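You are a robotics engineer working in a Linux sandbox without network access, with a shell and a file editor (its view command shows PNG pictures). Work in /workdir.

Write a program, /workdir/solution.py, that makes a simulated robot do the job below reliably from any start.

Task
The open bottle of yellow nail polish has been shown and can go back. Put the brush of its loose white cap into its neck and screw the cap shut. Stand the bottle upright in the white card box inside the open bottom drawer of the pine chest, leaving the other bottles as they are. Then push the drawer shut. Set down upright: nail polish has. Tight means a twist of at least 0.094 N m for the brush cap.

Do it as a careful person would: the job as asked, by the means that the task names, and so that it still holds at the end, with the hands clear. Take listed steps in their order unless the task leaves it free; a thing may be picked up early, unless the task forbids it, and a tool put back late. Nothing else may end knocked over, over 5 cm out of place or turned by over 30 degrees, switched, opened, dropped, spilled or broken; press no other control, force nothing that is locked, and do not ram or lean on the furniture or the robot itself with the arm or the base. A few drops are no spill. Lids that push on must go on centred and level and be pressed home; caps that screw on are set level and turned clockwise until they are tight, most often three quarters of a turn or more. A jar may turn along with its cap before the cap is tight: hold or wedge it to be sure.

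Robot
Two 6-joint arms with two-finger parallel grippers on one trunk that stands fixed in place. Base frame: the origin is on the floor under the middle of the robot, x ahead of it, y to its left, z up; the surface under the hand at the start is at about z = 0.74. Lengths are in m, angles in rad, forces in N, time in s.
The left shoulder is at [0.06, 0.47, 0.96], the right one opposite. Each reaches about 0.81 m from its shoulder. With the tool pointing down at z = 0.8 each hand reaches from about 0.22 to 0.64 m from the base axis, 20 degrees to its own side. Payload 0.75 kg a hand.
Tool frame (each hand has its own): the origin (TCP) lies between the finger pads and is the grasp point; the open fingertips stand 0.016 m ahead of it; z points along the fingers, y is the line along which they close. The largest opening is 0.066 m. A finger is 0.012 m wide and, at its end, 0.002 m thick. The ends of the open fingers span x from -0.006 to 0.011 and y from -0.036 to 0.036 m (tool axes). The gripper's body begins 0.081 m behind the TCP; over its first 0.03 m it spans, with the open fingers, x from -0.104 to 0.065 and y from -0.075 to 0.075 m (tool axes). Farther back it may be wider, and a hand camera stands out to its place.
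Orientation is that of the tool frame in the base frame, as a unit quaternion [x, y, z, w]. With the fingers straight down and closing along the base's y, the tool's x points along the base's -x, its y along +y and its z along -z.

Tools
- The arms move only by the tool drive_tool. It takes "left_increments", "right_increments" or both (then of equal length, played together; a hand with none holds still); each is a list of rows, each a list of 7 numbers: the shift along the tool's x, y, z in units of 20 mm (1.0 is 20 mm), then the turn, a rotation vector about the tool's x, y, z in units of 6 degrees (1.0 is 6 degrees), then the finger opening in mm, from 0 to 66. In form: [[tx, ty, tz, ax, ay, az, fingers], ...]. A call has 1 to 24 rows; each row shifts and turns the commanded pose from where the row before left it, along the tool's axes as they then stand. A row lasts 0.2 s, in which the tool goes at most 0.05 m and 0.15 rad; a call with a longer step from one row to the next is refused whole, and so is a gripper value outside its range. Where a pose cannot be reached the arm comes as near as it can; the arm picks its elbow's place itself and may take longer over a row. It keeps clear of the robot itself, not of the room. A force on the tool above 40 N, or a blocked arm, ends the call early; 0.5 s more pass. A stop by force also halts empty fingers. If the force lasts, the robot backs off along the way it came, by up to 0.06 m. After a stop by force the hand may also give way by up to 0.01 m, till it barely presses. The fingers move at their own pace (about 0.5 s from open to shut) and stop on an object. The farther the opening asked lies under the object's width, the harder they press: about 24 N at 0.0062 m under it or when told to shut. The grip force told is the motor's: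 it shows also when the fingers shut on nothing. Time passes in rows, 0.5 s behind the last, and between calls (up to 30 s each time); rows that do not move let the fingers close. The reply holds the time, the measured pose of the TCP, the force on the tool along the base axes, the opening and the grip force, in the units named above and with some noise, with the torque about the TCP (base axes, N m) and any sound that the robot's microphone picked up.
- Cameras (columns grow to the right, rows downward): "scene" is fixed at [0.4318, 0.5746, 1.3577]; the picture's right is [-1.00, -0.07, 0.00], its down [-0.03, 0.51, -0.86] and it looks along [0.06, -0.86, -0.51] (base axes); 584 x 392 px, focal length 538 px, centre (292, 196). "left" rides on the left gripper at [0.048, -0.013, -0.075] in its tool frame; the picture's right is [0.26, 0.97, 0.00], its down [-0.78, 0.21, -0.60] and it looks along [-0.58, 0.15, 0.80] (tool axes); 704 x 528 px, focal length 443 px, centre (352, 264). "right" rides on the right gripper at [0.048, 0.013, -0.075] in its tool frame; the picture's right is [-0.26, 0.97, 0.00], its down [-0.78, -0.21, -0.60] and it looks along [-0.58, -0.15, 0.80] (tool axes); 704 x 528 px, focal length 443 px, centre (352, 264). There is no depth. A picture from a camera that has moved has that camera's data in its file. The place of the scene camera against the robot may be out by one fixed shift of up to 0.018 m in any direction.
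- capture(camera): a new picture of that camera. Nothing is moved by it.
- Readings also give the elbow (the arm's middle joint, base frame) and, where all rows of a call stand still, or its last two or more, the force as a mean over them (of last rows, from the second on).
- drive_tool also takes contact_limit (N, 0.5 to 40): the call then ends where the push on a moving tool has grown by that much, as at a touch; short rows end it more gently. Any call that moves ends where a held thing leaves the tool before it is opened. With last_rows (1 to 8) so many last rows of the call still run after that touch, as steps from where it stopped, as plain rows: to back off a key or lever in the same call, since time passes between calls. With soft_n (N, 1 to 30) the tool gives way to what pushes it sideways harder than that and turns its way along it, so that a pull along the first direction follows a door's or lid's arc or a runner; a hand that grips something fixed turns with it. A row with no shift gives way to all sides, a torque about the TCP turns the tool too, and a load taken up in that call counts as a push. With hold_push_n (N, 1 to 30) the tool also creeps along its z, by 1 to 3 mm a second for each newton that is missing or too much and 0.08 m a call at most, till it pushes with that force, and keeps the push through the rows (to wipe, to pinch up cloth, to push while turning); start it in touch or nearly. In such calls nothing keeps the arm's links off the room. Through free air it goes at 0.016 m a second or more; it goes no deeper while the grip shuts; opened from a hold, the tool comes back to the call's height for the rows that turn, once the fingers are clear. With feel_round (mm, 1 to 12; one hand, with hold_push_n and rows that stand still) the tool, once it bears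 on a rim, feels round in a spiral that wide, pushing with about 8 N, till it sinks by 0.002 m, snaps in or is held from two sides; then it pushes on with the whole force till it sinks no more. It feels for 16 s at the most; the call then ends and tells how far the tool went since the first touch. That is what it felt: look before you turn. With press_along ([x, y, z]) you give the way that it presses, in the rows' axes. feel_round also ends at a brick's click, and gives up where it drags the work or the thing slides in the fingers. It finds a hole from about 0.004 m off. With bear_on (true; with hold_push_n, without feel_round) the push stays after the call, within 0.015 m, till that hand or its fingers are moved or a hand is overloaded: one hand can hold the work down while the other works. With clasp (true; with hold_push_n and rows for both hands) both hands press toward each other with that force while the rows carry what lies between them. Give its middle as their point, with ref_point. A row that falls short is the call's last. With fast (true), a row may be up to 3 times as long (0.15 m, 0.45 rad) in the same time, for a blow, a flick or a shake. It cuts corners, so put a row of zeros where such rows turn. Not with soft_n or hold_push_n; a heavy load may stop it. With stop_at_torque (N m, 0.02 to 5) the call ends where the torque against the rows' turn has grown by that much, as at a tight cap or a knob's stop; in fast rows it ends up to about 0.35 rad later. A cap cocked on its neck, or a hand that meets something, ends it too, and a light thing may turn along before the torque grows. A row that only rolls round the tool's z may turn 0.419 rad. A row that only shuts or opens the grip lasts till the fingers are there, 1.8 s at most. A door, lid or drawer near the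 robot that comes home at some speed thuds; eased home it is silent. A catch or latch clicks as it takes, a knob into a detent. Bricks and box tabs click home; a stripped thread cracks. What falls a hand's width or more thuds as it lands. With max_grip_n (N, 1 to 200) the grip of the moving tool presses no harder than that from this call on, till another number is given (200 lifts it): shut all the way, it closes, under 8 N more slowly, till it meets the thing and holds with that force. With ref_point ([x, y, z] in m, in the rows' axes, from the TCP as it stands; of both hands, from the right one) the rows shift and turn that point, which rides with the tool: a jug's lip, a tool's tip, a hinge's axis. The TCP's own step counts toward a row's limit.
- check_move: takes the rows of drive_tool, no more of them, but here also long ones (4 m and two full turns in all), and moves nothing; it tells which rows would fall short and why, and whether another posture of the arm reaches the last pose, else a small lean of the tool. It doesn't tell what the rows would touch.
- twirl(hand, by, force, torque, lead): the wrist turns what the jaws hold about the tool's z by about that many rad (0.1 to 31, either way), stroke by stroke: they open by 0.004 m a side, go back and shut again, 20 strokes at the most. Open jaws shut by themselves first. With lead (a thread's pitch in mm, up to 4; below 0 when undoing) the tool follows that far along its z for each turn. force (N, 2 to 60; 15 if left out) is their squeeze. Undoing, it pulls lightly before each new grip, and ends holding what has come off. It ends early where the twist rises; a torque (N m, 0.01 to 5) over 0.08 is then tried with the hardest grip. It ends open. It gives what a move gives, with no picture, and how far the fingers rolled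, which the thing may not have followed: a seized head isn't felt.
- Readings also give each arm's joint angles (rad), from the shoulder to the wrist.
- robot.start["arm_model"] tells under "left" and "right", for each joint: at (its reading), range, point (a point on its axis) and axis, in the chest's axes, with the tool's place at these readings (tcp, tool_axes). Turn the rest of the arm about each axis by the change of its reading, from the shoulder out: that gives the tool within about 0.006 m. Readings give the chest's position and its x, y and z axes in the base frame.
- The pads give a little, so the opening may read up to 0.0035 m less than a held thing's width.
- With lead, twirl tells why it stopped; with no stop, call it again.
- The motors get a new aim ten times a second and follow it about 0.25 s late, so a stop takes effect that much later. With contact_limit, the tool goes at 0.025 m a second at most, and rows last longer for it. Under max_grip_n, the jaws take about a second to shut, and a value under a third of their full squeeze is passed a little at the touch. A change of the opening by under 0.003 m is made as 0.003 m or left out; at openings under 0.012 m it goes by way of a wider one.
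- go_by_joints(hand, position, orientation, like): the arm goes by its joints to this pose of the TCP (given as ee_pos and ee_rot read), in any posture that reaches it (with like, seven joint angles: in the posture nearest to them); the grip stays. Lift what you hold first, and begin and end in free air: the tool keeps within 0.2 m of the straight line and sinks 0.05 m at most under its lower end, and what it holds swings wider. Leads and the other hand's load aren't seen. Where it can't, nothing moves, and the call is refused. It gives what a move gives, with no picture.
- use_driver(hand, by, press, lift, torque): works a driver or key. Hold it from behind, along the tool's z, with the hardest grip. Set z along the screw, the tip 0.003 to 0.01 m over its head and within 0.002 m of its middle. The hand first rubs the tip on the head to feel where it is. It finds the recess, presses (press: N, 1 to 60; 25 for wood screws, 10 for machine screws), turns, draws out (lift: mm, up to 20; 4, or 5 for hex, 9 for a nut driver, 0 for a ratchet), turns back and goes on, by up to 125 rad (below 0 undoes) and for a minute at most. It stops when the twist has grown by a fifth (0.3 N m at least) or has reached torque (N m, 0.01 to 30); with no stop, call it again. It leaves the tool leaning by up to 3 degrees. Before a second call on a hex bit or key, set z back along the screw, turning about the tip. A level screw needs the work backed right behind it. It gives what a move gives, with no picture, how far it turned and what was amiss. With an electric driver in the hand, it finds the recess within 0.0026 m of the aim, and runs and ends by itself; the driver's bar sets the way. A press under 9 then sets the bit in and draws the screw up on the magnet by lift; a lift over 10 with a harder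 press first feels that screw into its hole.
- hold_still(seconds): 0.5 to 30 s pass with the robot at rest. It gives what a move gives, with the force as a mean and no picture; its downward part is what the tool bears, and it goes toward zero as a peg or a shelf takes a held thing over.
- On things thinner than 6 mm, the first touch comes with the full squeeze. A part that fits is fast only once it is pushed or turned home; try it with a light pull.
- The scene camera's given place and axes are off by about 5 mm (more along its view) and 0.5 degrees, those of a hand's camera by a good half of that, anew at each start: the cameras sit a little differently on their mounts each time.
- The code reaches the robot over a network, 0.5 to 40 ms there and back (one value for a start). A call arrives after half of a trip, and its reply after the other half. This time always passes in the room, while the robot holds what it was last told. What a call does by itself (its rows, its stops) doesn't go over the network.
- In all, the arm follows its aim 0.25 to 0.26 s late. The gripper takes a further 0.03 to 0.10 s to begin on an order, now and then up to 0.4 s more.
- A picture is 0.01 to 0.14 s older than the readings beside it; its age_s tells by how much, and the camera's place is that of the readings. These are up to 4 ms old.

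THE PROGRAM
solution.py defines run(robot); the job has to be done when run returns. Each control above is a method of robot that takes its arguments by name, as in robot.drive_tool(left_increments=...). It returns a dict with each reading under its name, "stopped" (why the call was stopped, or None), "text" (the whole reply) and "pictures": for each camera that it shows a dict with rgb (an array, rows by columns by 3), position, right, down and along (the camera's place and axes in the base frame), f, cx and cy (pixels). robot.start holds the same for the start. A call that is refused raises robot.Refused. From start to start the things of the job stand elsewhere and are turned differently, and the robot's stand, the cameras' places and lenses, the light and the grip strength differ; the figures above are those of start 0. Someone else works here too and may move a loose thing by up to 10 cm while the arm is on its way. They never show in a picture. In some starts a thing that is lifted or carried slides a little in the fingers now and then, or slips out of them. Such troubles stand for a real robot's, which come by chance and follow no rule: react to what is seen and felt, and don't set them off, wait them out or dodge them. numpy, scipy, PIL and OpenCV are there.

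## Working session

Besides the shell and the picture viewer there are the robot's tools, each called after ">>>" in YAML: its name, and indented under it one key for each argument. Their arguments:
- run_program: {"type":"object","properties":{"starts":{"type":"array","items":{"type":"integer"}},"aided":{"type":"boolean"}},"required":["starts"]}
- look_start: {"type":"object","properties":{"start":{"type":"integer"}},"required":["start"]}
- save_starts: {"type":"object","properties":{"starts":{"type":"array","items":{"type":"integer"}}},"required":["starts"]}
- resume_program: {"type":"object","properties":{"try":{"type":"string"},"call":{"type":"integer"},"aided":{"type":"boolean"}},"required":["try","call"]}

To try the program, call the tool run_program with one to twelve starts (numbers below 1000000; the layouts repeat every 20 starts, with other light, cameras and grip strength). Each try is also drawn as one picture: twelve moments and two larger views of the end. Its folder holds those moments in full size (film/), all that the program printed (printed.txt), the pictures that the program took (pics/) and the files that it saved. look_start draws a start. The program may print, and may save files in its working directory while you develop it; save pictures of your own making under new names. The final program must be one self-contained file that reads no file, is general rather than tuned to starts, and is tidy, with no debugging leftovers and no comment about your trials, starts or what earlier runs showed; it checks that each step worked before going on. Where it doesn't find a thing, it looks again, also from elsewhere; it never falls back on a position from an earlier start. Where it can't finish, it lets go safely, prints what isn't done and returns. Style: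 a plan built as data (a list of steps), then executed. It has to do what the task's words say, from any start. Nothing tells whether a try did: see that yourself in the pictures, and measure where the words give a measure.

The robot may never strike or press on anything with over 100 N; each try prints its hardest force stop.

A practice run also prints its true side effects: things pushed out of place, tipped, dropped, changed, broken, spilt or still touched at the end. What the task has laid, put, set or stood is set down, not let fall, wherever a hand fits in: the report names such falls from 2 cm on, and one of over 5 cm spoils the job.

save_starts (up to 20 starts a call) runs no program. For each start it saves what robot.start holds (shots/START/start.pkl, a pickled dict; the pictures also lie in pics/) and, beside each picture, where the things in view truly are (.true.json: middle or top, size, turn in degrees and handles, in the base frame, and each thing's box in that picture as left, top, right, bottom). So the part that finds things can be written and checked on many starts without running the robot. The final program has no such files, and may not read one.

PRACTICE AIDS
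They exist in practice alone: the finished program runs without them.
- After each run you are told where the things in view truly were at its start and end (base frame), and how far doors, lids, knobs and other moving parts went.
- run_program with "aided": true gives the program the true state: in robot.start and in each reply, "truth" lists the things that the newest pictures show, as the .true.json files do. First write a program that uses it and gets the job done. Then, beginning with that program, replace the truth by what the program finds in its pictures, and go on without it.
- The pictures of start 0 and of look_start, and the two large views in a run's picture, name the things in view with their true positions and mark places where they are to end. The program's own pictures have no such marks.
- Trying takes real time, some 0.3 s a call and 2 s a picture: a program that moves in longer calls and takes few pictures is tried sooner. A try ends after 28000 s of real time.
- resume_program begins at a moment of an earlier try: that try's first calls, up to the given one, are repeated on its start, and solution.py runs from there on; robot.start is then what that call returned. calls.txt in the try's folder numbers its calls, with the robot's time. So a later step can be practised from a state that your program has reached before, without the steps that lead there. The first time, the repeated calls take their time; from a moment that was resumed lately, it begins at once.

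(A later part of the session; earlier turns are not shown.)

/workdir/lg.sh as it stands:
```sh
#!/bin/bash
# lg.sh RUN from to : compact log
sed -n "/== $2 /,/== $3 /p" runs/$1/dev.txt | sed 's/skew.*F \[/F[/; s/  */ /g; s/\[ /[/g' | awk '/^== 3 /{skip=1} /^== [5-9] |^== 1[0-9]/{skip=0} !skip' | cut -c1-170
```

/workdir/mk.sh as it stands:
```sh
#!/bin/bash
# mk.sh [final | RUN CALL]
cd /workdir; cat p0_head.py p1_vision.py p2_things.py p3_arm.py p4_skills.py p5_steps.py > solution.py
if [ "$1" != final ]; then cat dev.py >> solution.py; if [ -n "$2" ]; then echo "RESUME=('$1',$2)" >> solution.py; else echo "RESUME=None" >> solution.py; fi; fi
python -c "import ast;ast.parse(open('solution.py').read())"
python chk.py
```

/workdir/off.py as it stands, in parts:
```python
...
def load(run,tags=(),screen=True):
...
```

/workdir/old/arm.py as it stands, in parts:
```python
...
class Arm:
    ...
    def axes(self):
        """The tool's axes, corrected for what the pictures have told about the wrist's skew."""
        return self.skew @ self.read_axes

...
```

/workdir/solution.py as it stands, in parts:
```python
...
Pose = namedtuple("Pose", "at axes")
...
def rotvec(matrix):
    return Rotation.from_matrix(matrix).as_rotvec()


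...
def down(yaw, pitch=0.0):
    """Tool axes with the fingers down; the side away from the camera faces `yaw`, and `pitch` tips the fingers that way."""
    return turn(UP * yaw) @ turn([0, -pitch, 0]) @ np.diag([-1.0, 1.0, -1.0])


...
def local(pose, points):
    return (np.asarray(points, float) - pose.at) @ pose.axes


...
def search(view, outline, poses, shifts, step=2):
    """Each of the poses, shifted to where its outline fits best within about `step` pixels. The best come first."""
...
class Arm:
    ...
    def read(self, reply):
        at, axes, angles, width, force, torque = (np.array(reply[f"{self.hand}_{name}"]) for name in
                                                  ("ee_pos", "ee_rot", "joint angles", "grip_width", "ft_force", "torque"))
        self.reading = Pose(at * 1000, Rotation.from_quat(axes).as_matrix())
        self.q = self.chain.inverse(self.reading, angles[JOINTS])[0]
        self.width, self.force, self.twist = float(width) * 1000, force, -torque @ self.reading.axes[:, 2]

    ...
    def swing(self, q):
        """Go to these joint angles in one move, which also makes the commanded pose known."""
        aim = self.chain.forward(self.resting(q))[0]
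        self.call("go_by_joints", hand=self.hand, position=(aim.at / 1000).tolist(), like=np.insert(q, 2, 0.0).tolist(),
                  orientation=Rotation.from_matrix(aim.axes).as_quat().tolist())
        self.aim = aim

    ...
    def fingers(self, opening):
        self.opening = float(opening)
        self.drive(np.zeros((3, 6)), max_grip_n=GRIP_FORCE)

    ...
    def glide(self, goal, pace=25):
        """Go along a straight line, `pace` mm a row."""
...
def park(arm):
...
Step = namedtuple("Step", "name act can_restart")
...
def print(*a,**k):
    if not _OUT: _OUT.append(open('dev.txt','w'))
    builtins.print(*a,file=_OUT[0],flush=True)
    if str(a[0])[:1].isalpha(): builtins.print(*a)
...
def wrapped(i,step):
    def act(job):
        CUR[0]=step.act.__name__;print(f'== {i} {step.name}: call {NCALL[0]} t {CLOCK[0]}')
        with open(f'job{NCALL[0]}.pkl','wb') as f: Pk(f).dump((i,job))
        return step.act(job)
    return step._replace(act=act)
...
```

```bash
cd /workdir && ./lg.sh 027_start109 4 10 | head -120; ls runs/027_start109 runs/027_start109/film
```

```text
== 4 bring the bottle within reach: call 25 t 34.9
== 5 pick up the cap: call 25 t 34.9
 look 7 call 29 r [317.7 7.7 863. ] yaw 29 w 43.9 F[-2.5 -3. 0.4] Tz 0.00 G 0 | B[261 -3 765] y45.0 t0 C[330 0 769] y-90.0 t0
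 cap 0.98 [322.9 7. 799.4] rel [-4.4 -3. 63.6] lean 1.3 yaw -0
 settle 0 [0.3 1.5 3.1] -> [0.3 1.5 3.1] [-2 2 -32 -4 -20 2 -5 2 -2 4 -2 5]
 look 8 call 32 r [324.1 5.2 826.6] yaw 30 w 43.9 F[-4.6 -7.9 -0.6] Tz 0.01 G 0 | B[219 64 765] y48.0 t0 C[330 0 769] y-90.0 t0
 cap 1.00 [324.6 6.5 799.9] rel [-1.2 1. 26.7] lean 0.5 yaw -0
 settle 0 [-0.2 0.3 0.8] -> [-0.2 0.3 0.8] [-2 2 -32 -6 -20 3 -4 2 -4 4 -2 6]
 look 9 call 35 r [324.5 6.5 789.1] yaw 30 w 43.9 F[1.7 5.9 0.9] Tz 0.05 G 0 | B[219 64 765] y48.0 t0 C[330 0 769] y-90.0 t0
 cap 0.89 [325.5 6.9 799.6] rel [-1.1 -0.1 -10.5] lean 0.5 yaw -0
 settle 10 [0.9 0.4 0.5] -> [-0.6 -1.6 -0.3] [-2 2 -32 -6 -14 -4 -4 6 -2 4 -2 6]
 look 10 call 47 r [325.9 8.4 789.8] yaw 29 w 43.9 F[5.2 8.8 0.7] Tz 0.05 G 0 | B[219 64 765] y48.0 t0 C[330 0 769] y-90.0 t0
 cap 0.81 [325.3 6.9 799.2] rel [1.1 -1. -9.5] lean 0.2 yaw -0
 settle 1 [-0.6 -1.5 -0.6] -> [0.2 -0.2 -0.7] [-2 2 -32 -6 -14 -4 -4 6 -2 5 -2 6]
 look 11 call 50 r [325.1 7.2 790. ] yaw 28 w 43.9 F[-3.1 -5.5 0.8] Tz 0.02 G 0 | B[219 64 765] y48.0 t0 C[330 0 769] y-90.0 t0
 cap 0.83 [325.2 6.8 799.3] rel [0.1 -0.4 -9.3] lean 0.1 yaw -0
 look 12 call 54 r [324.9 6.1 856.4] yaw 28 w 16.9 F[3. 4.5 -2.4] Tz 0.02 G 22 | B[219 64 765] y48.0 t0 C[330 -1 835] y-90.0 t1
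 cap 0.94 [324.8 6. 865.9] rel [0.2 -0.2 -9.5] lean 0.9 yaw -1
== 6 put the brush into the neck: call 54 t 71.1
 look 13 call 58 r [249. 5.6 864.8] yaw 68 w 16.9 F[-2.6 -5.4 -1.9] Tz -0.03 G 22 | B[219 64 765] y48.0 t0 C[256 -2 844] y-50.0 t0
 cap 0.88 [249.1 5.4 874.3] rel [0.2 -0.2 -9.5] lean 0.4 yaw 39
 bottle 0.23 [219.2 48.7 725.3] rel [-29. 44. 139.4] lean 6.1 yaw 141
Could not put the brush into the neck: the bottle is not seen where it should be
== 5 pick up the cap: call 66 t 88.6
== 6 put the brush into the neck: call 66 t 88.6
 look 16 call 69 r [213.5 69.6 858.6] yaw 74 w 16.9 F[3.1 11.3 1.6] Tz 0.01 G 22 | B[219 64 765] y48.0 t0 C[221 62 838] y-44.0 t1
 cap 0.87 [213.7 69.5 868.1] rel [0.1 -0.2 -9.5] lean 1.1 yaw 46
 bottle 0.83 [210.8 71.2 739.1] rel [-2.1 3.6 119.5] lean 1.1 yaw 48
 settle 0 [-0.4 1. 1.4] -> [-0.4 1. 1.4] [-3 3 -35 -2 -13 7 -2 4 -5 7 -4 4]
 look 17 call 72 r [213.2 71.3 848.4] yaw 74 w 16.9 F[0. 4.8 0.7] Tz 0.01 G 22 | B[219 64 765] y48.0 t0 C[220 64 827] y-44.0 t1
 cap 0.83 [213.4 71.1 857.9] rel [0.1 -0.3 -9.5] lean 0.2 yaw 46
 bottle 0.87 [212.8 71.9 740.1] rel [0.1 0.9 108.3] lean 0.2 yaw 48
 gate 58.4 [0.4 -0.8 9.4] miss [-0.4 -3.5]
 settle 9 [0.4 0.7 1.9] -> [0.2 -0.3 -0.4] [-1 2 -35 -3 -15 2 -2 4 -4 2 -4 4]
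 look 18 call 84 r [212.8 72.7 841.7] yaw 74 w 16.9 F[1.2 6.2 1.9] Tz -0.01 G 22 | B[219 64 765] y48.0 t0 C[220 65 821] y-45.0 t3
 cap 0.80 [213. 73.2 851.4] rel [-0.6 -0.1 -9.7] lean 2.4 yaw 45
 bottle 0.84 [213.1 71.7 739.8] rel [1.5 0.2 101.9] lean 0.0 yaw 47
 gate 58.4 [-0.2 -0.9 3.2] miss [-0.5 -1.8]
 settle 10 [1.1 2.1 8.6] -> [-0.9 -1.7 -1.5] [-1 3 -41 -3 -14 -1 -3 5 -2 6 -5 4]
 look 19 call 97 r [213.6 73.6 841.7] yaw 74 w 16.9 F[4.2 14.2 1.7] Tz 0.02 G 22 | B[219 64 765] y48.0 t0 C[221 66 820] y-45.0 t1
 cap 0.79 [213.9 73.8 851.4] rel [-0.6 -0.1 -9.7] lean 0.5 yaw 45
 bottle 0.87 [213. 71.6 741. ] rel [6. -0.6 100.5] lean 0.1 yaw 47
 gate 58.4 [0.5 1.9 2. ] miss [0.4 1.3]
 settle 3 [-0.7 -1.3 0.5] -> [0.2 -0.7 0.3] [-2 2 -41 -3 -17 -1 0 5 -2 5 -5 4]
 look 20 call 102 r [212.7 72.9 841.8] yaw 75 w 16.9 F[2.4 10. 2. ] Tz 0.03 G 22 | B[219 64 765] y48.0 t0 C[220 65 821] y-44.0 t1
 cap 0.78 [212.9 73.1 851.5] rel [-0.6 -0.1 -9.7] lean 0.6 yaw 46
 bottle 0.85 [213.1 71.6 740.2] rel [4.7 -0.5 101.5] lean 0.2 yaw 48
 gate 58.4 [-0.1 0.9 2.9] miss [-0.3 0. ]
 look 21 call 105 r [211.6 70.8 831.5] yaw 74 w 16.9 F[1.1 0.7 -0.3] Tz 0.04 G 22 | B[219 64 765] y48.0 t0 C[218 63 811] y-44.0 t2
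 cap 0.78 [211.8 71.1 841.4] rel [-0.5 -0.1 -9.9] lean 1.5 yaw 46
 bottle 0.91 [213. 71.6 740.7] rel [0.4 -1.2 90.8] lean 0.2 yaw 48
 gate dipped 58.4 [-1.4 -2.1 -7.7]
 gate 47.4 [-1.4 -1.8 3.3] miss [-1.7 -2.8]
 settle 1 [1.4 1.6 -0.7] -> [-0.1 -0.5 -1. ] [-2 2 -41 -5 -17 -1 0 5 -1 5 -5 4]
 look 22 call 108 r [213.1 72.9 831.7] yaw 75 w 16.9 F[1.4 6.4 0.8] Tz 0.01 G 22 | B[219 64 765] y48.0 t0 C[220 65 811] y-44.0 t1
 cap 0.75 [213.3 73.1 841.5] rel [-0.6 -0.1 -9.8] lean 0.8 yaw 46
 bottle 0.85 [213.1 71.4 740.6] rel [4.3 -0.4 91.1] lean 0.2 yaw 47
 gate 47.4 [0.2 1. 3.5] miss [-0.1 -0. ]
 look 23 call 111 r [212. 71.1 823. ] yaw 74 w 16.9 F[1.8 6.7 -0.5] Tz -0.02 G 22 | B[219 63 765] y48.0 t0 C[219 63 802] y-44.0 t2
 cap 0.83 [212.2 71.4 832.9] rel [-0.5 -0.1 -9.9] lean 1.7 yaw 46
 bottle 0.88 [213.2 71.1 740.5] rel [0.9 -1.5 82.5] lean 0.2 yaw 48
 gate dipped 47.4 [-1.4 -1.2 -5. ]
== 7 set the cap on the neck: call 111 t 146.8
 gate 27.5 [-1.2 -0.6 14.9] miss [-1.2 -0.6]
 settle 10 [0.4 -0.5 0.9] -> [0.8 0.3 1.1] [-2 4 -41 -7 -19 2 -3 5 0 8 -5 4]
 look 24 call 124 r [212.2 70.9 809.6] yaw 75 w 16.9 F[-1.5 -1.5 -1.8] Tz 0.01 G 22 | B[219 63 765] y48.0 t0 C[219 63 789] y-43.0 t1
 cap 0.80 [212.5 71.1 819.3] rel [-0.6 -0.1 -9.7] lean 0.6 yaw 46
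 bottle 0.91 [212.9 71.1 741.8] rel [2.3 -1.2 67.8] lean 0.2 yaw 47
 gate 27.5 [-0.5 -0.3 0.1] miss [-0.5 -0.3]
 settle 1 [0.4 0.2 2.4] -> [0.1 -0.1 -0.9] [-2 3 -41 -7 -18 2 -2 5 0 6 -5 4]
 look 25 call 127 r [212.5 71. 813. ] yaw 76 w 16.9 F[-1.8 -5.5 -0.7] Tz -0.00 G 22 | B[219 63 765] y48.0 t0 C[219 64 792] y-43.0 t1
 cap 0.80 [212.7 71.2 822.7] rel [-0.6 -0.1 -9.7] lean 0.6 yaw 47
 bottle 0.84 [213. 70.9 742.1] rel [2.6 -0.5 70.9] lean 0.2 yaw 47
 gate 27.5 [-0.2 -0. 3.2] miss [-0.2 -0. ]
 gate drop [-0.2 -0. 3.2]
 look 26 call 130 r [212.2 71.2 813.2] yaw 76 w 43.7 F[-0.8 -1.8 -0.1] Tz 0.01 G 0 | B[219 63 765] y48.0 t0 C[219 64 788] y-45.0 t4
 cap 0.87 [213.6 73.6 819.3] rel [-2.9 -0.7 -6. ] lean 4.1 yaw 0
 bottle 0.89 [213.1 71.1 741.4] rel [2.5 -1.1 71.8] lean 0.2 yaw 47
Lodged [2. 1.2 77.9] 3.9036424869629993
 settle 10 [1.1 1.7 -4. ] -> [1. 1.8 -4.1] [-2 3 -41 42 -30 2 -20 5 0 16 -5 5]
 look 27 call 143 r [212.5 71.1 813.4] yaw 76 w 43.7 F[0.9 0.9 0. ] Tz -0.02 G 0 | B[219 63 765] y48.0 t0 C[219 64 788] y-45.0 t4
 cap 0.81 [213.7 73.7 819.1] rel [-3. -0.5 -5.6] lean 4.3 yaw 0
 settle 10 [1.1 1.6 -4. ] -> [1.1 1.7 -4. ] [-2 3 -41 42 -30 2 -20 5 0 16 -5 6]
 look 28 call 156 r [212.4 71.3 813.2] yaw 76 w 43.7 F[0.2 1.2 -0.1] Tz -0.03 G 0 | B[219 63 765] y48.0 t0 C[219 64 788] y-45.0 t4
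 cap 0.85 [213.4 73.8 819. ] rel [-2.9 -0.3 -5.7] lean 4.0 yaw 0
 settle 10 [0.8 1.9 -4.2] -> [0.8 1.9 -4.1] [-2 3 -41 42 -30 2 -20 5 0 16 -5 8]
 look 29 call 169 r [212.4 71.3 813.1] yaw 76 w 43.7 F[-0.7 -0.9 0. ] Tz 0.00 G 0 | B[219 63 765] y48.0 t0 C[219 64 788] y-45.0 t4
 cap 0.86 [213.4 74. 818.9] rel [-3.1 -0.3 -5.7] lean 4.2 yaw 0
 settle 10 [0.8 2. -4.1] -> [0.8 2. -4.1] [-2 10 -41 42 -30 2 -20 5 0 16 -5 11]
 look 30 call 182 r [212.4 71.3 813.1] yaw 76 w 43.7 F[0.3 0.2 0. ] Tz 0.00 G 0 | B[219 63 765] y48.0 t0 C[219 64 788] y-45.0 t4
 cap 0.84 [213.4 73.9 819. ] rel [-3. -0.3 -5.8] lean 4.1 yaw 0
 look 31 call 185 r [212.7 71.2 813.2] yaw 76 w 16.9 F[-1.5 -4.8 0. ] Tz -0.01 G 23 | B[219 63 765] y47.0 t0 C[220 64 788] y-45.0 t5
 cap 0.79 [213.7 74. 819. ] rel [-3.1 -0.2 -5.7] lean 4.3 yaw -0
 bottle 0.88 [212.7 71.1 741.4] rel [2.7 -0.1 71.8] lean 0.2 yaw 47
 gate 27.5 [0.4 0.8 0.3] miss [0.4 0.8]
 settle 10 [1. 1.2 -9.4] -> [0.3 -0. 1.4] [2 9 -35 42 -30 -1 -19 5 2 16 -8 11]
 look 32 call 198 r [211.5 68.6 813.9] yaw 75 w 16.9 F[6. 19. 0.5] Tz 0.05 G 22 | B[219 64 765] y47.0 t0 C[218 64 789] y-45.0 t2
 cap 0.81 [212.2 70.8 820.1] rel [-3.1 -0.2 -5.8] lean 2.0 yaw 0
 bottle 0.74 [213.2 71.6 742.4] rel [7. -0.8 71.2] lean 0.2 yaw 46
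 gate 27.5 [-0.6 -0.1 0.2] miss [-0.6 -0.1]
 settle 10 [0.7 -0. 2.3] -> [0.2 0.1 2.2] [3 8 -35 42 -30 -1 -19 5 2 16 -8 11]
 look 33 call 211 r [212.1 69.1 814. ] yaw 75 w 16.9 F[6.3 19.1 -0.9] Tz 0.09 G 22 | B[219 65 765] y46.0 t0 C[219 64 789] y-45.0 t1
 cap 0.82 [212.9 71.5 820.3] rel [-3.4 -0.1 -5.9] lean 0.7 yaw -0
 bottle 0.80 [213.3 72.3 742.1] rel [6.5 -1. 71.7] lean 0.2 yaw 45
 gate 27.5 [-0.4 -0.6 0.7] miss [-0.4 -0.6]
 settle 10 [0.3 0.8 1.8] -> [1. 3.6 8.6] [3 6 -35 42 -30 -1 -20 5 2 16 -8 11]
 look 34 call 223 r [211.3 65.9 807.2] yaw 75 w 16.9 F[6.7 21.7 -5.2] Tz 0.03 G 22 | B[217 62 766] y46.0 t2 C[217 62 782] y-45.0 t2
 cap 0.78 [212. 68.1 813.6] rel [-3.3 -0.1 -5.9] lean 2.1 yaw -0
 bottle 0.59 [211.8 69.5 744.2] rel [6.5 -0.4 62.7] lean 0.1 yaw 44
 gate 27.5 [0.3 -0.5 -8.1] miss [0.3 -0.5]
 gate drop [0.3 -0.5 -8.1]
 look 35 call 226 r [215.3 64.9 808.1] yaw 75 w 43.4 F[3.7 6. -5.9] Tz -0.01 G 0 | B[217 63 765] y46.0 t0 C[217 63 781] y-45.0 t0
 cap 0.91 [211. 70.5 813.4] rel [-5. 5.7 -4.5] lean 0.6 yaw -0
 bottle 0.84 [211.5 70.7 742.9] rel [6. 4.6 65.1] lean 0.5 yaw 135
== 8 make room around the bottle: call 226 t 262.4
 look 36 call 231 r [210. 65.3 856.8] yaw 44 w 51.5 F[6.6 19.8 0.2] Tz 0.01 G 0 | B[217 63 765] y46.0 t0 C[217 63 781] y-45.0 t0
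 cap 0.96 [209.6 70.8 812.1] rel [-2.9 3.8 44.8] lean 0.5 yaw -0
 bottle 0.88 [210.4 71.1 740.4] rel [-2.6 2.9 116.5] lean 0.4 yaw 136
 settle 10 [-1.3 4. 3.6] -> [-1.3 2.7 3.3] [3 6 -29 42 -30 -1 -20 20 4 16 -8 10]
 look 37 call 244 r [210.9 68.7 821.9] yaw 46 w 51.5 F[0.3 -1.9 3.5] Tz -0.04 G 0 | B[217 63 765] y46.0 t0 C[217 63 781] y-45.0 t0
runs/027_start109:
calls.txt
dev.txt
film
film.png
job0.pkl
job10.pkl
job111.pkl
job19.pkl
job22.pkl
job226.pkl
job246.pkl
job248.pkl
job25.pkl
job250.pkl
job252.pkl
job54.pkl
job59.pkl
job66.pkl
log.pkl
pics
printed.txt
solution.py

runs/027_start109/film:
00_0s.png
01_19s.png
02_45s.png
03_62s.png
04_80s.png
05_101s.png
06_127s.png
07_150s.png
08_175s.png
09_206s.png
10_254s.png
11_293s.png
```

View /workdir/runs/027_start109/film.png

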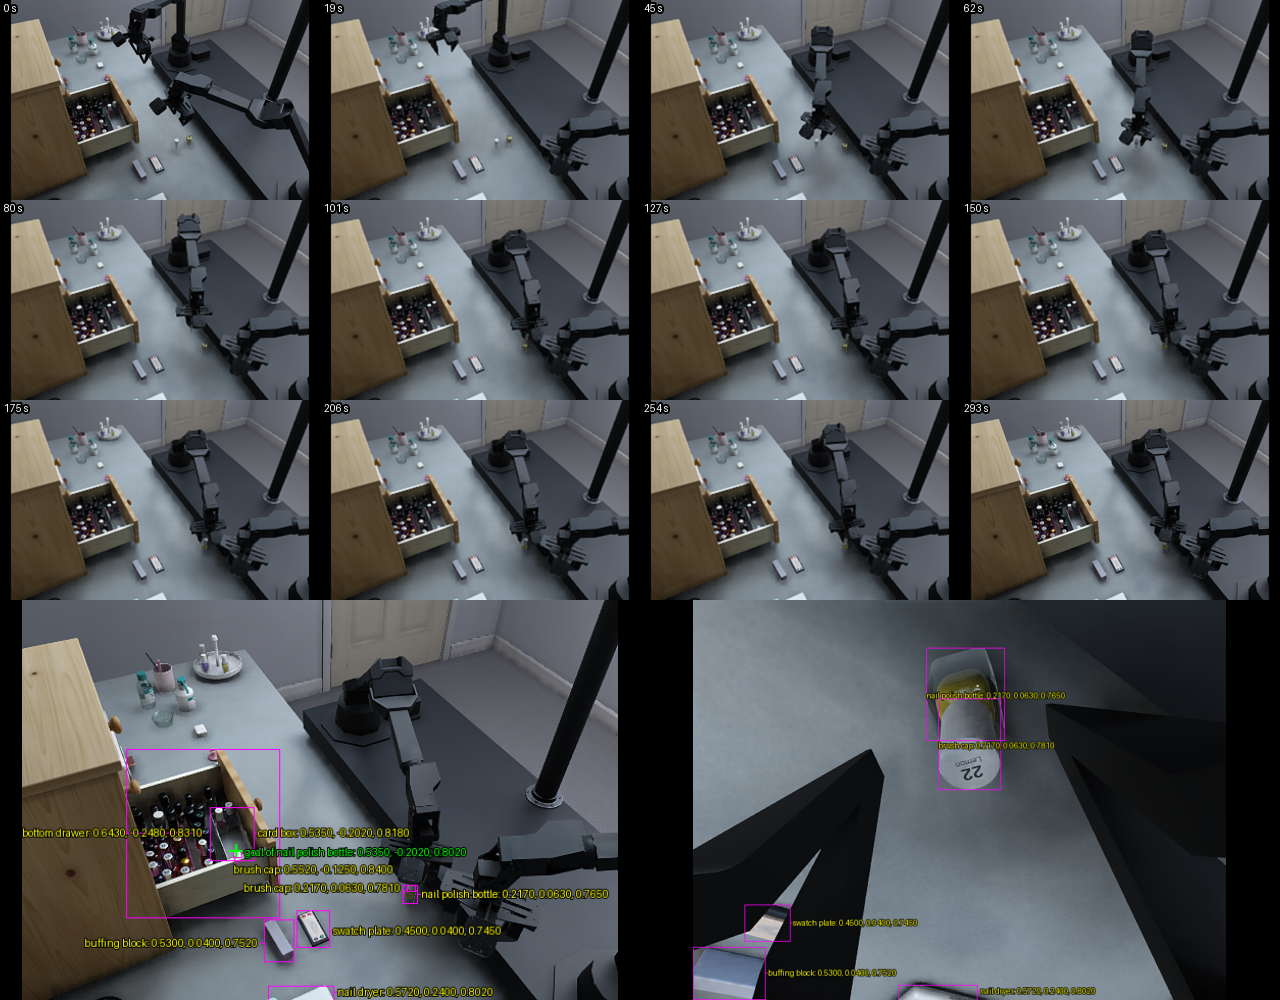

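```bash
cd /workdir && cat > x3.py <<'E'

def probe(job):
    arm=job.right; robot=arm.robot
    park(job.left)
    def rows_to(goal,start,op):
        shift, spin = local(start, goal.at), rotvec(start.axes.T @ goal.axes)
        return [[*(shift/20).tolist(),*(np.degrees(spin)/6).tolist(),op]]
    first=True
    for op in (44,17):
      arm.fingers(op)
      arm.glide(Pose(np.array([270.,-60,880]),down(0.5)))
      for yaw in (0,45,90,135,180):
        for z in (760,773,800,813,840,865):
            a=arm.aim; p0=Pose(np.array([290.,-60,z]),down(np.radians(yaw)))
            rows=rows_to(p0,a,op); s=p0
            xs=list(range(260,145,-5))
            for x in xs:
                g=Pose(np.array([x,-60.,z]),p0.axes); rows+=rows_to(g,s,op); s=g
            r=robot.check_move(right_increments=rows)
            if first: builtins.print(r['text'][:1500],list(r.keys())); first=False
            print(' ',op,yaw,z,r['text'][:300].replace('\n',' | '))
PLAN=[wrapped(0,Step('probe',probe,always))]
E
./mk.sh; cat x3.py >> solution.py
```

```text
(no output)
```

>>> run_program:
  starts: [9]
  aided: true

```text
start 9: the program ran to its end; ended at 16 s after 67 calls; force stops 0; side effects: none; picture: runs/028_start9/film.png
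truly, at the start (base frame, m): nail polish bottle middle [0.261, -0.003, 0.765], turned 45.0 degrees; white card box top [0.535, -0.202, 0.802], turned -93.0 degrees; bottom drawer middle [0.643, -0.248, 0.831], slid to 0.253 (shut 0.0, open 0.27); brush cap middle [0.545, -0.362, 0.836], turned -60.0 degrees; brush cap middle [0.517, -0.279, 0.84], turned -94.0 degrees; brush cap middle [0.33, 0.0, 0.769], turned -90.0 degrees; brush cap middle [0.545, -0.271, 0.84], turned -94.0 degrees; nail polish bottle middle [0.545, -0.362, 0.823], turned -60.0 degrees; brush cap middle [0.594, -0.362, 0.833], turned -90.0 degrees; brush cap middle [0.581, -0.319, 0.833], turned -120.0 degrees; nail polish bottle middle [0.517, -0.279, 0.827], turned -94.0 degrees; brush cap middle [0.589, -0.294, 0.833], turned -50.0 degrees; brush cap middle [0.592, -0.266, 0.843], turned -98.0 degrees; nail polish bottle middle [0.545, -0.271, 0.827], turned -94.0 degrees; brush cap middle [0.607, -0.313, 0.833], turned -90.0 degrees; brush cap middle [0.626, -0.344, 0.834], turned -90.0 degrees
truly, at the end (base frame, m): nail polish bottle middle [0.261, -0.003, 0.765], turned 45.0 degrees; white card box top [0.535, -0.202, 0.802], turned -93.0 degrees; bottom drawer middle [0.643, -0.248, 0.831], slid to 0.253 (shut 0.0, open 0.27); brush cap middle [0.33, 0.0, 0.769], turned -90.0 degrees; swatch plate middle [0.45, 0.04, 0.745], turned -90.0 degrees; brush cap middle [0.552, -0.125, 0.84], turned -94.0 degrees; card box middle [0.535, -0.202, 0.818], turned -93.0 degrees; brush cap middle [0.49, 0.365, 0.779], turned -90.0 degrees; buffing block middle [0.53, 0.04, 0.752], turned -86.0 degrees; brush cap middle [0.517, -0.279, 0.84], turned -94.0 degrees; settled polish bottle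 middle [0.49, 0.365, 0.765], turned -90.0 degrees; nail polish bottle middle [0.517, -0.279, 0.827], turned -94.0 degrees; brush cap middle [0.601, -0.153, 0.843], turned -105.0 degrees; brush cap middle [0.545, -0.271, 0.84], turned -94.0 degrees; nail polish bottle middle [0.545, -0.271, 0.827], turned -94.0 degrees; brush cap middle [0.616, -0.122, 0.843], turned -70.0 degrees
truly, parts that move: bottom drawer slides from 0 (shut) to 270 (open) mm: 253 at the start, 253 to 253 on the way, 253 at the end
right hand would fall short: row 8, 9, 10, 11, 12, 13, 14, 15, 16, 17, 18, 19, 20, 21, 22, 23, 24 (row 8: the arm would meet the robot's body; short by 0.008 m and 0.0 rad; no clear posture reaches the last pose from here) ['stopped', 'text', 'right hand would fall short', 'truth', 'pictures']
The bottle is shut tight and stands in the card box, and the drawer is shut.
END call 67 t 15.6
```

```bash
cd /workdir && grep -E '^  (44|17) ' runs/028_start9/dev.txt | sed -E 's/right hand would fall short: row [0-9, ]+//' | cut -c1-150
```

```text
  44 0 760 (row 8: the arm would meet the robot's body; short by 0.008 m and 0.0 rad; no clear posture reaches the last pose from here)
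  44 0 773 (row 14: the arm would meet the robot's body; short by 0.005 m and 0.0 rad; no clear posture reaches the last pose from here)
  44 0 800 (row 16: the arm would meet the robot's body; short by 0.006 m and 0.0 rad; no clear posture reaches the last pose from here)
  44 0 813 (row 16: the arm would meet the robot's body; short by 0.004 m and 0.0 rad; no clear posture reaches the last pose from here)
  44 0 840 (row 17: the arm would meet the robot's body; short by 0.004 m and 0.0 rad; no clear posture reaches the last pose from here)
  44 0 865 every row is in reach
  44 45 760 (row 7: the arm would meet the robot's body; short by 0.007 m and 0.0 rad; no clear posture reaches the last pose from here)
  44 45 773 (row 9: the arm would meet the robot's body; short by 0.007 m and 0.0 rad; no clear posture reaches the last pose from here)
  44 45 800 (row 10: the arm would meet the robot's body; short by 0.004 m and 0.0 rad; no clear posture reaches the last pose from here)
  44 45 813 (row 11: the arm would meet the robot's body; short by 0.003 m and 0.0 rad; no clear posture reaches the last pose from here)
  44 45 840 (row 14: the arm would meet the robot's body; short by 0.005 m and 0.0 rad; no clear posture reaches the last pose from here)
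  44 45 865 every row is in reach
  44 90 760 (row 4: the arm would meet the robot's body; short by 0.003 m and 0.0 rad; no clear posture reaches the last pose from here)
  44 90 773 (row 10: the arm would meet the robot's body; short by 0.007 m and 0.0 rad; no clear posture reaches the last pose from here)
  44 90 800 (row 11: the arm would meet the robot's body; short by 0.008 m and 0.0 rad; no clear posture reaches the last pose from here)
  44 90 813 (row 11: the arm would meet the robot's body; short by 0.003 m and 0.0 rad; no clear posture reaches the last pose from here)
  44 90 840 (row 14: the arm would meet the robot's body; short by 0.008 m and 0.0 rad; no clear posture reaches the last pose from here)
  44 90 865 every row is in reach
  44 135 760 (row 7: the arm would meet the robot's body; short by 0.008 m and 0.0 rad; no clear posture reaches the last pose from here)
  44 135 773 (row 9: the arm would meet the robot's body; short by 0.007 m and 0.0 rad; no clear posture reaches the last pose from here)
  44 135 800 (row 10: the arm would meet the robot's body; short by 0.005 m and 0.0 rad; no clear posture reaches the last pose from here)
  44 135 813 (row 12: the arm would meet the robot's body; short by 0.007 m and 0.0 rad; no clear posture reaches the last pose from here)
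  44 135 840 (row 15: the arm would meet the robot's body; short by 0.005 m and 0.0 rad; no clear posture reaches the last pose from here)
  44 135 865 every row is in reach
  44 180 760 (row 14: the arm would meet the robot's body; short by 0.004 m and 0.0 rad; no clear posture reaches the last pose from here)
  44 180 773 (row 14: the arm would meet the robot's body; short by 0.004 m and 0.0 rad; no clear posture reaches the last pose from here)
  44 180 800 (row 15: the arm would meet the robot's body; short by 0.003 m and 0.0 rad; no clear posture reaches the last pose from here)
  44 180 813 (row 16: the arm would meet the robot's body; short by 0.003 m and 0.0 rad; no clear posture reaches the last pose from here)
  44 180 840 (row 18: the arm would meet the robot's body; short by 0.005 m and 0.0 rad; no clear posture reaches the last pose from here)
  44 180 865 every row is in reach
  17 0 760 (row 8: the arm would meet the robot's body; short by 0.008 m and 0.0 rad; no clear posture reaches the last pose from here)
  17 0 773 (row 14: the arm would meet the robot's body; short by 0.005 m and 0.0 rad; no clear posture reaches the last pose from here)
  17 0 800 (row 16: the arm would meet the robot's body; short by 0.006 m and 0.0 rad; no clear posture reaches the last pose from here)
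  17 0 813 (row 16: the arm would meet the robot's body; short by 0.003 m and 0.0 rad; no clear posture reaches the last pose from here)
  17 0 840 (row 17: the arm would meet the robot's body; short by 0.004 m and 0.0 rad; no clear posture reaches the last pose from here)
  17 0 865 every row is in reach
  17 45 760 (row 7: the arm would meet the robot's body; short by 0.007 m and 0.0 rad; no clear posture reaches the last pose from here)
  17 45 773 (row 11: the arm would meet the robot's body; short by 0.007 m and 0.0 rad; no clear posture reaches the last pose from here)
  17 45 800 (row 12: the arm would meet the robot's body; short by 0.004 m and 0.0 rad; no clear posture reaches the last pose from here)
  17 45 813 (row 13: the arm would meet the robot's body; short by 0.003 m and 0.0 rad; no clear posture reaches the last pose from here)
  17 45 840 (row 16: the arm would meet the robot's body; short by 0.004 m and 0.0 rad; no clear posture reaches the last pose from here)
  17 45 865 every row is in reach
  17 90 760 (row 4: the arm would meet the robot's body; short by 0.004 m and 0.0 rad; no clear posture reaches the last pose from here)
  17 90 773 (row 12: the arm would meet the robot's body; short by 0.004 m and 0.0 rad; no clear posture reaches the last pose from here)
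  17 90 800 (row 13: the arm would meet the robot's body; short by 0.006 m and 0.0 rad; no clear posture reaches the last pose from here)
  17 90 813 (row 14: the arm would meet the robot's body; short by 0.006 m and 0.0 rad; no clear posture reaches the last pose from here)
  17 90 840 (row 17: the arm would meet the robot's body; short by 0.007 m and 0.0 rad; no clear posture reaches the last pose from here)
  17 90 865 every row is in reach
  17 135 760 (row 7: the arm would meet the robot's body; short by 0.008 m and 0.0 rad; no clear posture reaches the last pose from here)
  17 135 773 (row 11: the arm would meet the robot's body; short by 0.006 m and 0.0 rad; no clear posture reaches the last pose from here)
  17 135 800 (row 12: the arm would meet the robot's body; short by 0.004 m and 0.0 rad; no clear posture reaches the last pose from here)
  17 135 813 (row 14: the arm would meet the robot's body; short by 0.007 m and 0.0 rad; no clear posture reaches the last pose from here)
  17 135 840 (row 17: the arm would meet the robot's body; short by 0.006 m and 0.0 rad; no clear posture reaches the last pose from here)
  17 135 865 every row is in reach
  17 180 760 (row 14: the arm would meet the robot's body; short by 0.004 m and 0.0 rad; no clear posture reaches the last pose from here)
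  17 180 773 (row 14: the arm would meet the robot's body; short by 0.004 m and 0.0 rad; no clear posture reaches the last pose from here)
  17 180 800 (row 15: the arm would meet the robot's body; short by 0.003 m and 0.0 rad; no clear posture reaches the last pose from here)
  17 180 813 (row 16: the arm would meet the robot's body; short by 0.003 m and 0.0 rad; no clear posture reaches the last pose from here)
  17 180 840 (row 18: the arm would meet the robot's body; short by 0.005 m and 0.0 rad; no clear posture reaches the last pose from here)
  17 180 865 every row is in reach
```

```bash
cd /workdir && python - <<'E'
import json,glob,numpy as np
for s in range(20):
    T=[]
    for f in glob.glob(f'shots/{s}/pics/*.true.json'):
        j=json.load(open(f)); T+= j if isinstance(j,list) else j.get('things',j)
    g=lambda n:[o for o in T if o['name']==n and 'centre' in o and o['centre'][0]<.43 and abs(o['centre'][1])<.2 and o['centre'][2]<.8]
    b,c=g('nail polish bottle')[0],g('brush cap')[0]
    bx=[o for o in T if o['name']=='card box']
    B,C=np.array(b['centre'])*1000,np.array(c['centre'])*1000
    d=lambda p,y:int(np.hypot(p[0]-60,p[1]-y))
    print(s,B[:2].astype(int),b['yaw'],'R',d(B,-470),'L',d(B,470),'| cap',C[:2].astype(int),'R',d(C,-470),'L',d(C,470),'| box',(np.array(bx[0]['centre'][:2])*1000).astype(int) if bx else None)
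E
grep -h "B\[" runs/02[4-7]*/dev.txt | head -0; for d in runs/024* runs/027*; do echo -n "$d: "; grep -o 'B\[[ 0-9-]*\]' $d/dev.txt | head -14 | uniq | tr '\n' ' ' | cut -c1-100; echo; done; cat runs/027_start110/printed.txt; ./lg.sh 027_start110 9 11 | cut -c1-150 | head -60
```

```text
0 [300 -36] 10.0 R 495 L 560 | cap [330   0] R 542 L 542 | box [ 535 -202]
1 [233  -9] 99.0 R 492 L 509 | cap [330   0] R 542 L 542 | box None
2 [275  90] 34.0 R 599 L 436 | cap [280  50] R 564 L 474 | box [ 485 -152]
3 [323 -94] 21.0 R 458 L 622 | cap [280   0] R 518 L 518 | box [ 485 -202]
4 [231 -69] -34.0 R 435 L 565 | cap [330 -50] R 499 L 585 | box None
5 [389 -50] -116.0 R 533 L 615 | cap [330  50] R 585 L 499 | box [ 536 -152]
6 [398 -26] 155.0 R 558 L 600 | cap [330   0] R 542 L 542 | box None
7 [277 -81] 40.0 R 445 L 592 | cap [330   0] R 542 L 542 | box None
8 [ 378 -119] -52.0 R 473 L 669 | cap [330   0] R 542 L 542 | box [ 535 -202]
9 [261  -3] 45.0 R 508 L 513 | cap [330   0] R 542 L 542 | box None
runs/024_start103: B[323 -94 765] 

runs/024_start105: B[389 -50 765] B[325 -99 765] 

runs/024_start115: B[413 -40 765] 

runs/024_start2: B[275  90 765] 

runs/027_start105: B[389 -50 765] B[309 -43 765] 

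runs/027_start108: B[ 378 -119  765] 

runs/027_start109: B[261  -3 765] B[219  64 765] 

runs/027_start110: B[351   4 765] 

runs/027_start113: B[ 290 -136  765] 

runs/027_start116: B[346  25 765] 

Lodged [ 2.6  0.8 78.1] 4.695188410407668
STOP stopped in row 6 (right hand): the held thing left the tool; the commanded pose is now the measured one
Could not lift the bottle: stopped in row 6 (right hand): the held thing left the tool; the commanded pose is now the measured one
Could not find the bottle and its cap: the cap is not seen where it should be
Could not find the bottle and its cap: the cap is not seen where it should be
Could not find the bottle and its cap: the cap is not seen where it should be
Could not find the bottle and its cap: the cap is not seen where it should be
Not done: find the bottle and its cap; bring the bottle within reach; pick up the cap; put the brush into the neck; set the cap on the neck; make room around the bottle; screw the cap down; lift the bottle; hold the bottle with the left hand; tighten the cap; take the bottle back; stand the bottle in the card box; see that the bottle stands in the box; push the drawer shut; take the hands away
END call 263 t 435.1
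== 9 screw the cap down: call 123 t 176.6
 settle 5 [2.5 5.4 21.3] -> [0.2 -0.2 1. ] [-5 2 -54 24 -9 9 -9 4 -9 0 -3 5]
 look 26 call 132 r [289.3 14.1 797.6] yaw -135 w 52.1 F[-2.9 -6.2 1.6] Tz -0.01 G 0 | B[289 16 765] y-73.0 t0 C[289 16 781] y-72.0 t0
 cap 0.93 [289.2 14.2 808.4] rel [-0. -0.1 -10.8] lean 0.6 yaw 0
 roll lag 2 Tz 0.06 w 16.7 [-4. -8.1 10.9] B[289 15 765] y-73.0 t0 C[289 15 779] y-33.0 t0
 look 27 call 139 r [289.5 13.3 795.3] yaw -96 w 16.7 F[-2.6 -5.5 3.5] Tz -0.05 G 21 | B[289 15 765] y-73.0 t0 C[289 15 779] y-33.0 t0
 cap 0.94 [289.3 13.3 806.1] rel [-0.1 -0.2 -10.8] lean 0.3 yaw 39
 bottle 0.82 [289.7 12.8 737.1] rel [-0.1 0.2 58.2] lean 0.6 yaw 106
 settle 0 [0.2 0.1 -0.4] -> [0.2 0.1 -0.4] [-5 2 -54 24 -9 9 -9 4 -9 0 -4 5]
 look 28 call 144 r [289.2 13.2 796.3] yaw -135 w 43.7 F[-2.4 -4.3 3.4] Tz -0.01 G 0 | B[289 15 765] y-73.0 t0 C[289 15 779] y-33.0 t0
 cap 0.85 [289.3 13.6 806.3] rel [0.4 -0.3 -10. ] lean 0.5 yaw 39
 roll lag 10 Tz 0.14 w 16.7 [0.4 -0.9 14.5] B[289 14 765] y93.0 t0 C[289 14 778] y14.0 t0
 look 29 call 151 r [289.3 11.8 793.5] yaw -95 w 16.7 F[-2.9 -4.1 4.7] Tz -0.06 G 22 | B[289 14 765] y93.0 t0 C[289 14 778] y14.0 t0
 cap 0.88 [289.2 12.1 805.5] rel [0.2 -0.1 -12. ] lean 0.4 yaw 79
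 bottle 0.78 [289.6 11.8 738.1] rel [0.2 -0.1 55.4] lean 0.5 yaw 92
== 10 lift the bottle: call 151 t 237.6
 settle 0 [-0.7 -0.1 0.2] -> [-0.7 -0.1 0.2] [-5 2 -54 24 -10 9 -9 4 -9 2 -4 5]
 look 30 call 154 r [290. 11.9 808.2] yaw -95 w 16.7 F[-2.3 -3.9 1.9] Tz 0.04 G 22 | B[290 14 780] y93.0 t0 C[290 14 793] y14.0 t0
 cap 0.87 [289.8 12.5 820.5] rel [0.5 -0.1 -12.3] lean 1.0 yaw 79
 bottle 0.84 [290.4 11.4 751.4] rel [-0.2 -0.2 56.8] lean 0.9 yaw 91
STOP stopped in row 6 (right hand): the held thing left the tool; the commanded pose is now the measured one
Could not lift the bottle: stopped in row 6 (right hand): the held thing left the tool; the commanded pose is now the measured oneTraceback (most recent call last):
  File "<stdin>", line 7, in <module>
IndexError: list index out of range
```

```bash
cd /workdir && cat > x3.py <<'E'

def probe(job):
    import re
    arm=job.right; robot=arm.robot
    park(job.left)
    def rows_to(goal,start,op):
        shift, spin = local(start, goal.at), rotvec(start.axes.T @ goal.axes)
        return [[*(shift/20).tolist(),*(np.degrees(spin)/6).tolist(),op]]
    op=17
    arm.fingers(op)
    arm.glide(Pose(np.array([270.,-160,900]),down(0.5)))
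    def first_short(poses):
        s=arm.aim;rows=[]
        for g in poses: rows+=rows_to(g,s,op); s=g
        t=robot.check_move(right_increments=rows)['text']
        m=re.search(r'\(row (\d+): (.*?); short by ([\d.]+)',t)
        return (int(m[1])-1,m[2],float(m[3])*1000) if m else None
    for yaw in (180,0,90):
        out=[]
        for z in range(830,690,-6):
            xs=[360]+list(range(340,170,-8))
            r=first_short([Pose(np.array([360,-200.,900]),down(np.radians(yaw)))]+[Pose(np.array([x,-200.,z]),down(np.radians(yaw))) for x in xs])
            out.append((z,round(xs[r[0]-1]+r[2]) if r and 'body' in r[1] else r))
        print('side',yaw,out)
    for yaw,sg in ((90,1),(-100,-1)):
        out=[]
        for p in (0,20,30,35,40,45,50,55,60,70):
            zs=list(range(990,810,-8)); ax=down(np.radians(yaw),sg*np.radians(p))
            r=first_short([Pose(np.array([250,-100.,990]),ax)]+[Pose(np.array([120,-80.,z]),ax) for z in zs])
            out.append((p,round(zs[r[0]-1]+r[2]) if r and 'body' in r[1] else r))
        print('top',yaw,out)
PLAN=[wrapped(0,Step('probe',probe,always))]
E
./mk.sh; cat x3.py >> solution.py
```

```text
(no output)
```

>>> run_program:
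  starts: [9]
  aided: true

```text
start 9: the program ran to its end; ended at 14 s after 97 calls; force stops 0; side effects: none; picture: runs/029_start9/film.png
truly, at the start (base frame, m): nail polish bottle middle [0.261, -0.003, 0.765], turned 45.0 degrees; white card box top [0.535, -0.202, 0.802], turned -93.0 degrees; bottom drawer middle [0.643, -0.248, 0.831], slid to 0.253 (shut 0.0, open 0.27); brush cap middle [0.545, -0.362, 0.836], turned -60.0 degrees; brush cap middle [0.517, -0.279, 0.84], turned -94.0 degrees; brush cap middle [0.33, 0.0, 0.769], turned -90.0 degrees; brush cap middle [0.545, -0.271, 0.84], turned -94.0 degrees; nail polish bottle middle [0.545, -0.362, 0.823], turned -60.0 degrees; brush cap middle [0.594, -0.362, 0.833], turned -90.0 degrees; brush cap middle [0.581, -0.319, 0.833], turned -120.0 degrees; nail polish bottle middle [0.517, -0.279, 0.827], turned -94.0 degrees; brush cap middle [0.589, -0.294, 0.833], turned -50.0 degrees; brush cap middle [0.592, -0.266, 0.843], turned -98.0 degrees; nail polish bottle middle [0.545, -0.271, 0.827], turned -94.0 degrees; brush cap middle [0.607, -0.313, 0.833], turned -90.0 degrees; brush cap middle [0.626, -0.344, 0.834], turned -90.0 degrees
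truly, at the end (base frame, m): nail polish bottle middle [0.261, -0.003, 0.765], turned 45.0 degrees; white card box top [0.535, -0.202, 0.802], turned -93.0 degrees; bottom drawer middle [0.643, -0.248, 0.831], slid to 0.253 (shut 0.0, open 0.27); brush cap middle [0.33, 0.0, 0.769], turned -90.0 degrees; brush cap middle [0.517, -0.279, 0.84], turned -94.0 degrees; card box middle [0.535, -0.202, 0.818], turned -93.0 degrees; nail polish bottle middle [0.517, -0.279, 0.827], turned -94.0 degrees; brush cap middle [0.552, -0.125, 0.84], turned -94.0 degrees; brush cap middle [0.545, -0.271, 0.84], turned -94.0 degrees; nail polish bottle middle [0.545, -0.271, 0.827], turned -94.0 degrees; brush cap middle [0.49, 0.365, 0.779], turned -90.0 degrees; swatch plate middle [0.45, 0.04, 0.745], turned -90.0 degrees; settled polish bottle middle [0.49, 0.365, 0.765], turned -90.0 degrees; brush cap middle [0.595, -0.211, 0.843], turned -80.0 degrees; brush cap middle [0.601, -0.153, 0.843], turned -105.0 degrees; brush cap middle [0.592, -0.266, 0.843], turned -98.0 degrees
truly, parts that move: bottom drawer slides from 0 (shut) to 270 (open) mm: 253 at the start, 253 to 253 on the way, 253 at the end
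side 180 [(830, 187), (824, 189), (818, 192), (812, 194), (806, 197), (800, 199), (794, 201), (788, 203), (782, 205), (776, 205), (770, 205), (764, 205), (758, 205), (752, 205), (746, 217), (740, 280), (734, 282), (728, 285), (722, 289), (716, 293), (710, 293), (704, 293), (698, 291), (692, 291)]
side 0 [(830, 191), (824, 192), (818, 193), (812, 194), (806, 195), (800, 197), (794, 200), (788, 204), (782, 206), (776, 206), (770, 206), (764, 234), (758, 238), (752, 242), (746, 243), (740, 243), (734, 243), (728, 243), (722, 243), (716, 243), (710, 243), (704, 243), (698, 242), (692, 242)]
side 90 [(830, 198), (824, 200), (818, 202), (812, 205), (806, 207), (800, 209), (794, 211), (788, 212), (782, 213), (776, 213), (770, 213), (764, 213), (758, 253), (752, 253), (746, 253), (740, 253), (734, 253), (728, 253), (722, 253), (716, 253), (710, 253), (704, 253), (698, 253), (692, 253)]
top 90 [(0, 853), (20, 855), (30, 855), (35, 856), (40, 854), (45, 855), (50, 853), (55, 855), (60, 852), (70, 868)]
top -100 [(0, (1, 'joint 6 at its end (1 is at the shoulder)', 35.0)), (20, (1, 'joint 6 at its end (1 is at the shoulder)', 24.0)), (30, (1, 'joint 6 at its end (1 is at the shoulder)', 20.0)), (35, (1, 'joint 6 at its end (1 is at the shoulder)', 18.0)), (40, (1, 'joint 6 at its end (1 is at the shoulder)', 13.0)), (45, (1, 'joint 6 at its end (1 is at the shoulder)', 11.0)), (50, (1, 'joint 6 at its end (1 is at the shoulder)', 8.0)), (55, (3, 'joint 6 at its end (1 is at the shoulder)', 8.0)), (60, (1, 'joint 4 at its end (1 is at the shoulder)', 6.0)), (70, (1, 'joint 4 at its end (1 is at the shoulder)', 13.0))]
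The bottle is shut tight and stands in the card box, and the drawer is shut.
END call 97 t 11.7
```

```bash
cd /workdir && cat > x3.py <<'E'

def probe(job):
    arm=job.right; robot=arm.robot
    park(job.left)
    arm.fingers(44)
    arm.glide(Pose(np.array([235.,-60,880]),down(1.57)))
    arm.glide(Pose(np.array([235.,-60,805]),down(1.57)))
    def go(v,n):
        r=robot.drive_tool(right_increments=[[*(np.array(v)@arm.aim.axes/20).tolist(),0,0,0,44]]*n+[[0,0,0,0,0,0,44]]*2)
        arm.read(r)
        builtins.print([k for k in r if 'left' not in k][8:],[l for l in r['text'].split('\n') if 'short' in l or 'row' in l],arm.reading.at)
    go([0,0,0],1)
    go([-5,0,0],8)
    try: arm.swing(arm.q); builtins.print('swing ok',arm.reading.at)
    except Trouble as t: builtins.print(t)
    go([5,0,0],2)
    go([5,0,0],2)
    go([5,0,0],4)
    try: arm.swing(arm.q); builtins.print('swing ok',arm.reading.at)
    except Trouble as t: builtins.print(t)
PLAN=[wrapped(0,Step('probe',probe,always))]
E
./mk.sh; cat x3.py >> solution.py
```

```text
(no output)
```

>>> run_program:
  starts: [9]
  aided: true

```text
start 9: the program ran to its end; ended at 21 s after 13 calls; force stops 0; side effects: none; picture: runs/030_start9/film.png
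truly, at the start (base frame, m): nail polish bottle middle [0.261, -0.003, 0.765], turned 45.0 degrees; white card box top [0.535, -0.202, 0.802], turned -93.0 degrees; bottom drawer middle [0.643, -0.248, 0.831], slid to 0.253 (shut 0.0, open 0.27); brush cap middle [0.545, -0.362, 0.836], turned -60.0 degrees; brush cap middle [0.517, -0.279, 0.84], turned -94.0 degrees; brush cap middle [0.33, 0.0, 0.769], turned -90.0 degrees; brush cap middle [0.545, -0.271, 0.84], turned -94.0 degrees; nail polish bottle middle [0.545, -0.362, 0.823], turned -60.0 degrees; brush cap middle [0.594, -0.362, 0.833], turned -90.0 degrees; brush cap middle [0.581, -0.319, 0.833], turned -120.0 degrees; nail polish bottle middle [0.517, -0.279, 0.827], turned -94.0 degrees; brush cap middle [0.589, -0.294, 0.833], turned -50.0 degrees; brush cap middle [0.592, -0.266, 0.843], turned -98.0 degrees; nail polish bottle middle [0.545, -0.271, 0.827], turned -94.0 degrees; brush cap middle [0.607, -0.313, 0.833], turned -90.0 degrees; brush cap middle [0.626, -0.344, 0.834], turned -90.0 degrees
truly, at the end (base frame, m): nail polish bottle middle [0.261, -0.003, 0.765], turned 45.0 degrees; white card box top [0.535, -0.202, 0.802], turned -93.0 degrees; bottom drawer middle [0.643, -0.248, 0.831], slid to 0.253 (shut 0.0, open 0.27); brush cap middle [0.33, 0.0, 0.769], turned -90.0 degrees; swatch plate middle [0.45, 0.04, 0.745], turned -90.0 degrees; buffing block middle [0.53, 0.04, 0.752], turned -86.0 degrees; brush cap middle [0.49, 0.365, 0.779], turned -90.0 degrees; brush cap middle [0.552, -0.125, 0.84], turned -94.0 degrees; card box middle [0.535, -0.202, 0.818], turned -93.0 degrees; settled polish bottle middle [0.49, 0.365, 0.765], turned -90.0 degrees; nail polish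 bottle middle [0.517, -0.279, 0.827], turned -94.0 degrees; brush cap middle [0.517, -0.279, 0.84], turned -94.0 degrees; nail polish bottle middle [0.545, -0.271, 0.827], turned -94.0 degrees; brush cap middle [0.545, -0.271, 0.84], turned -94.0 degrees; brush cap middle [0.601, -0.153, 0.843], turned -105.0 degrees; nail polish bottle middle [0.616, -0.122, 0.824], turned -70.0 degrees
truly, parts that move: bottom drawer slides from 0 (shut) to 270 (open) mm: 253 at the start, 253 to 253 on the way, 253 at the end
['right_grip_width', 'right_grasp_force', 'right_joint angles', 'right_elbow', "right joints allow a turn about the tool's z of", 'chest position', 'chest axes', 'truth', 'pictures'] [] [235.5 -65.1 801.2]
['right_grasp_force', 'right_joint angles', 'right_elbow', 'right hand out of reach, approached as far as the arm can', "right joints allow a turn about the tool's z of", 'chest position', 'chest axes', 'truth', 'pictures'] ["right hand out of reach, approached as far as the arm can: row 4 (row 4: the arm would meet the robot's body; short by 0.004 m and 0.0 rad)"] [219.3 -63.7 797.3]
the right hand's move was refused: it found no way there; nothing moved
['right_grip_width', 'right_grasp_force', 'right_joint angles', 'right_elbow', "right joints allow a turn about the tool's z of", 'chest position', 'chest axes', 'truth', 'pictures'] [] [226.4 -65.  799.1]
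['right_grip_width', 'right_grasp_force', 'right_joint angles', 'right_elbow', "right joints allow a turn about the tool's z of", 'chest position', 'chest axes', 'truth', 'pictures'] [] [236.1 -63.  802.8]
['right_grip_width', 'right_grasp_force', 'right_joint angles', 'right_elbow', "right joints allow a turn about the tool's z of", 'chest position', 'chest axes', 'truth', 'pictures'] [] [256.5 -62.2 806.9]
swing ok [256.7 -62.2 807. ]
The bottle is shut tight and stands in the card box, and the drawer is shut.
END call 13 t 21.3
```

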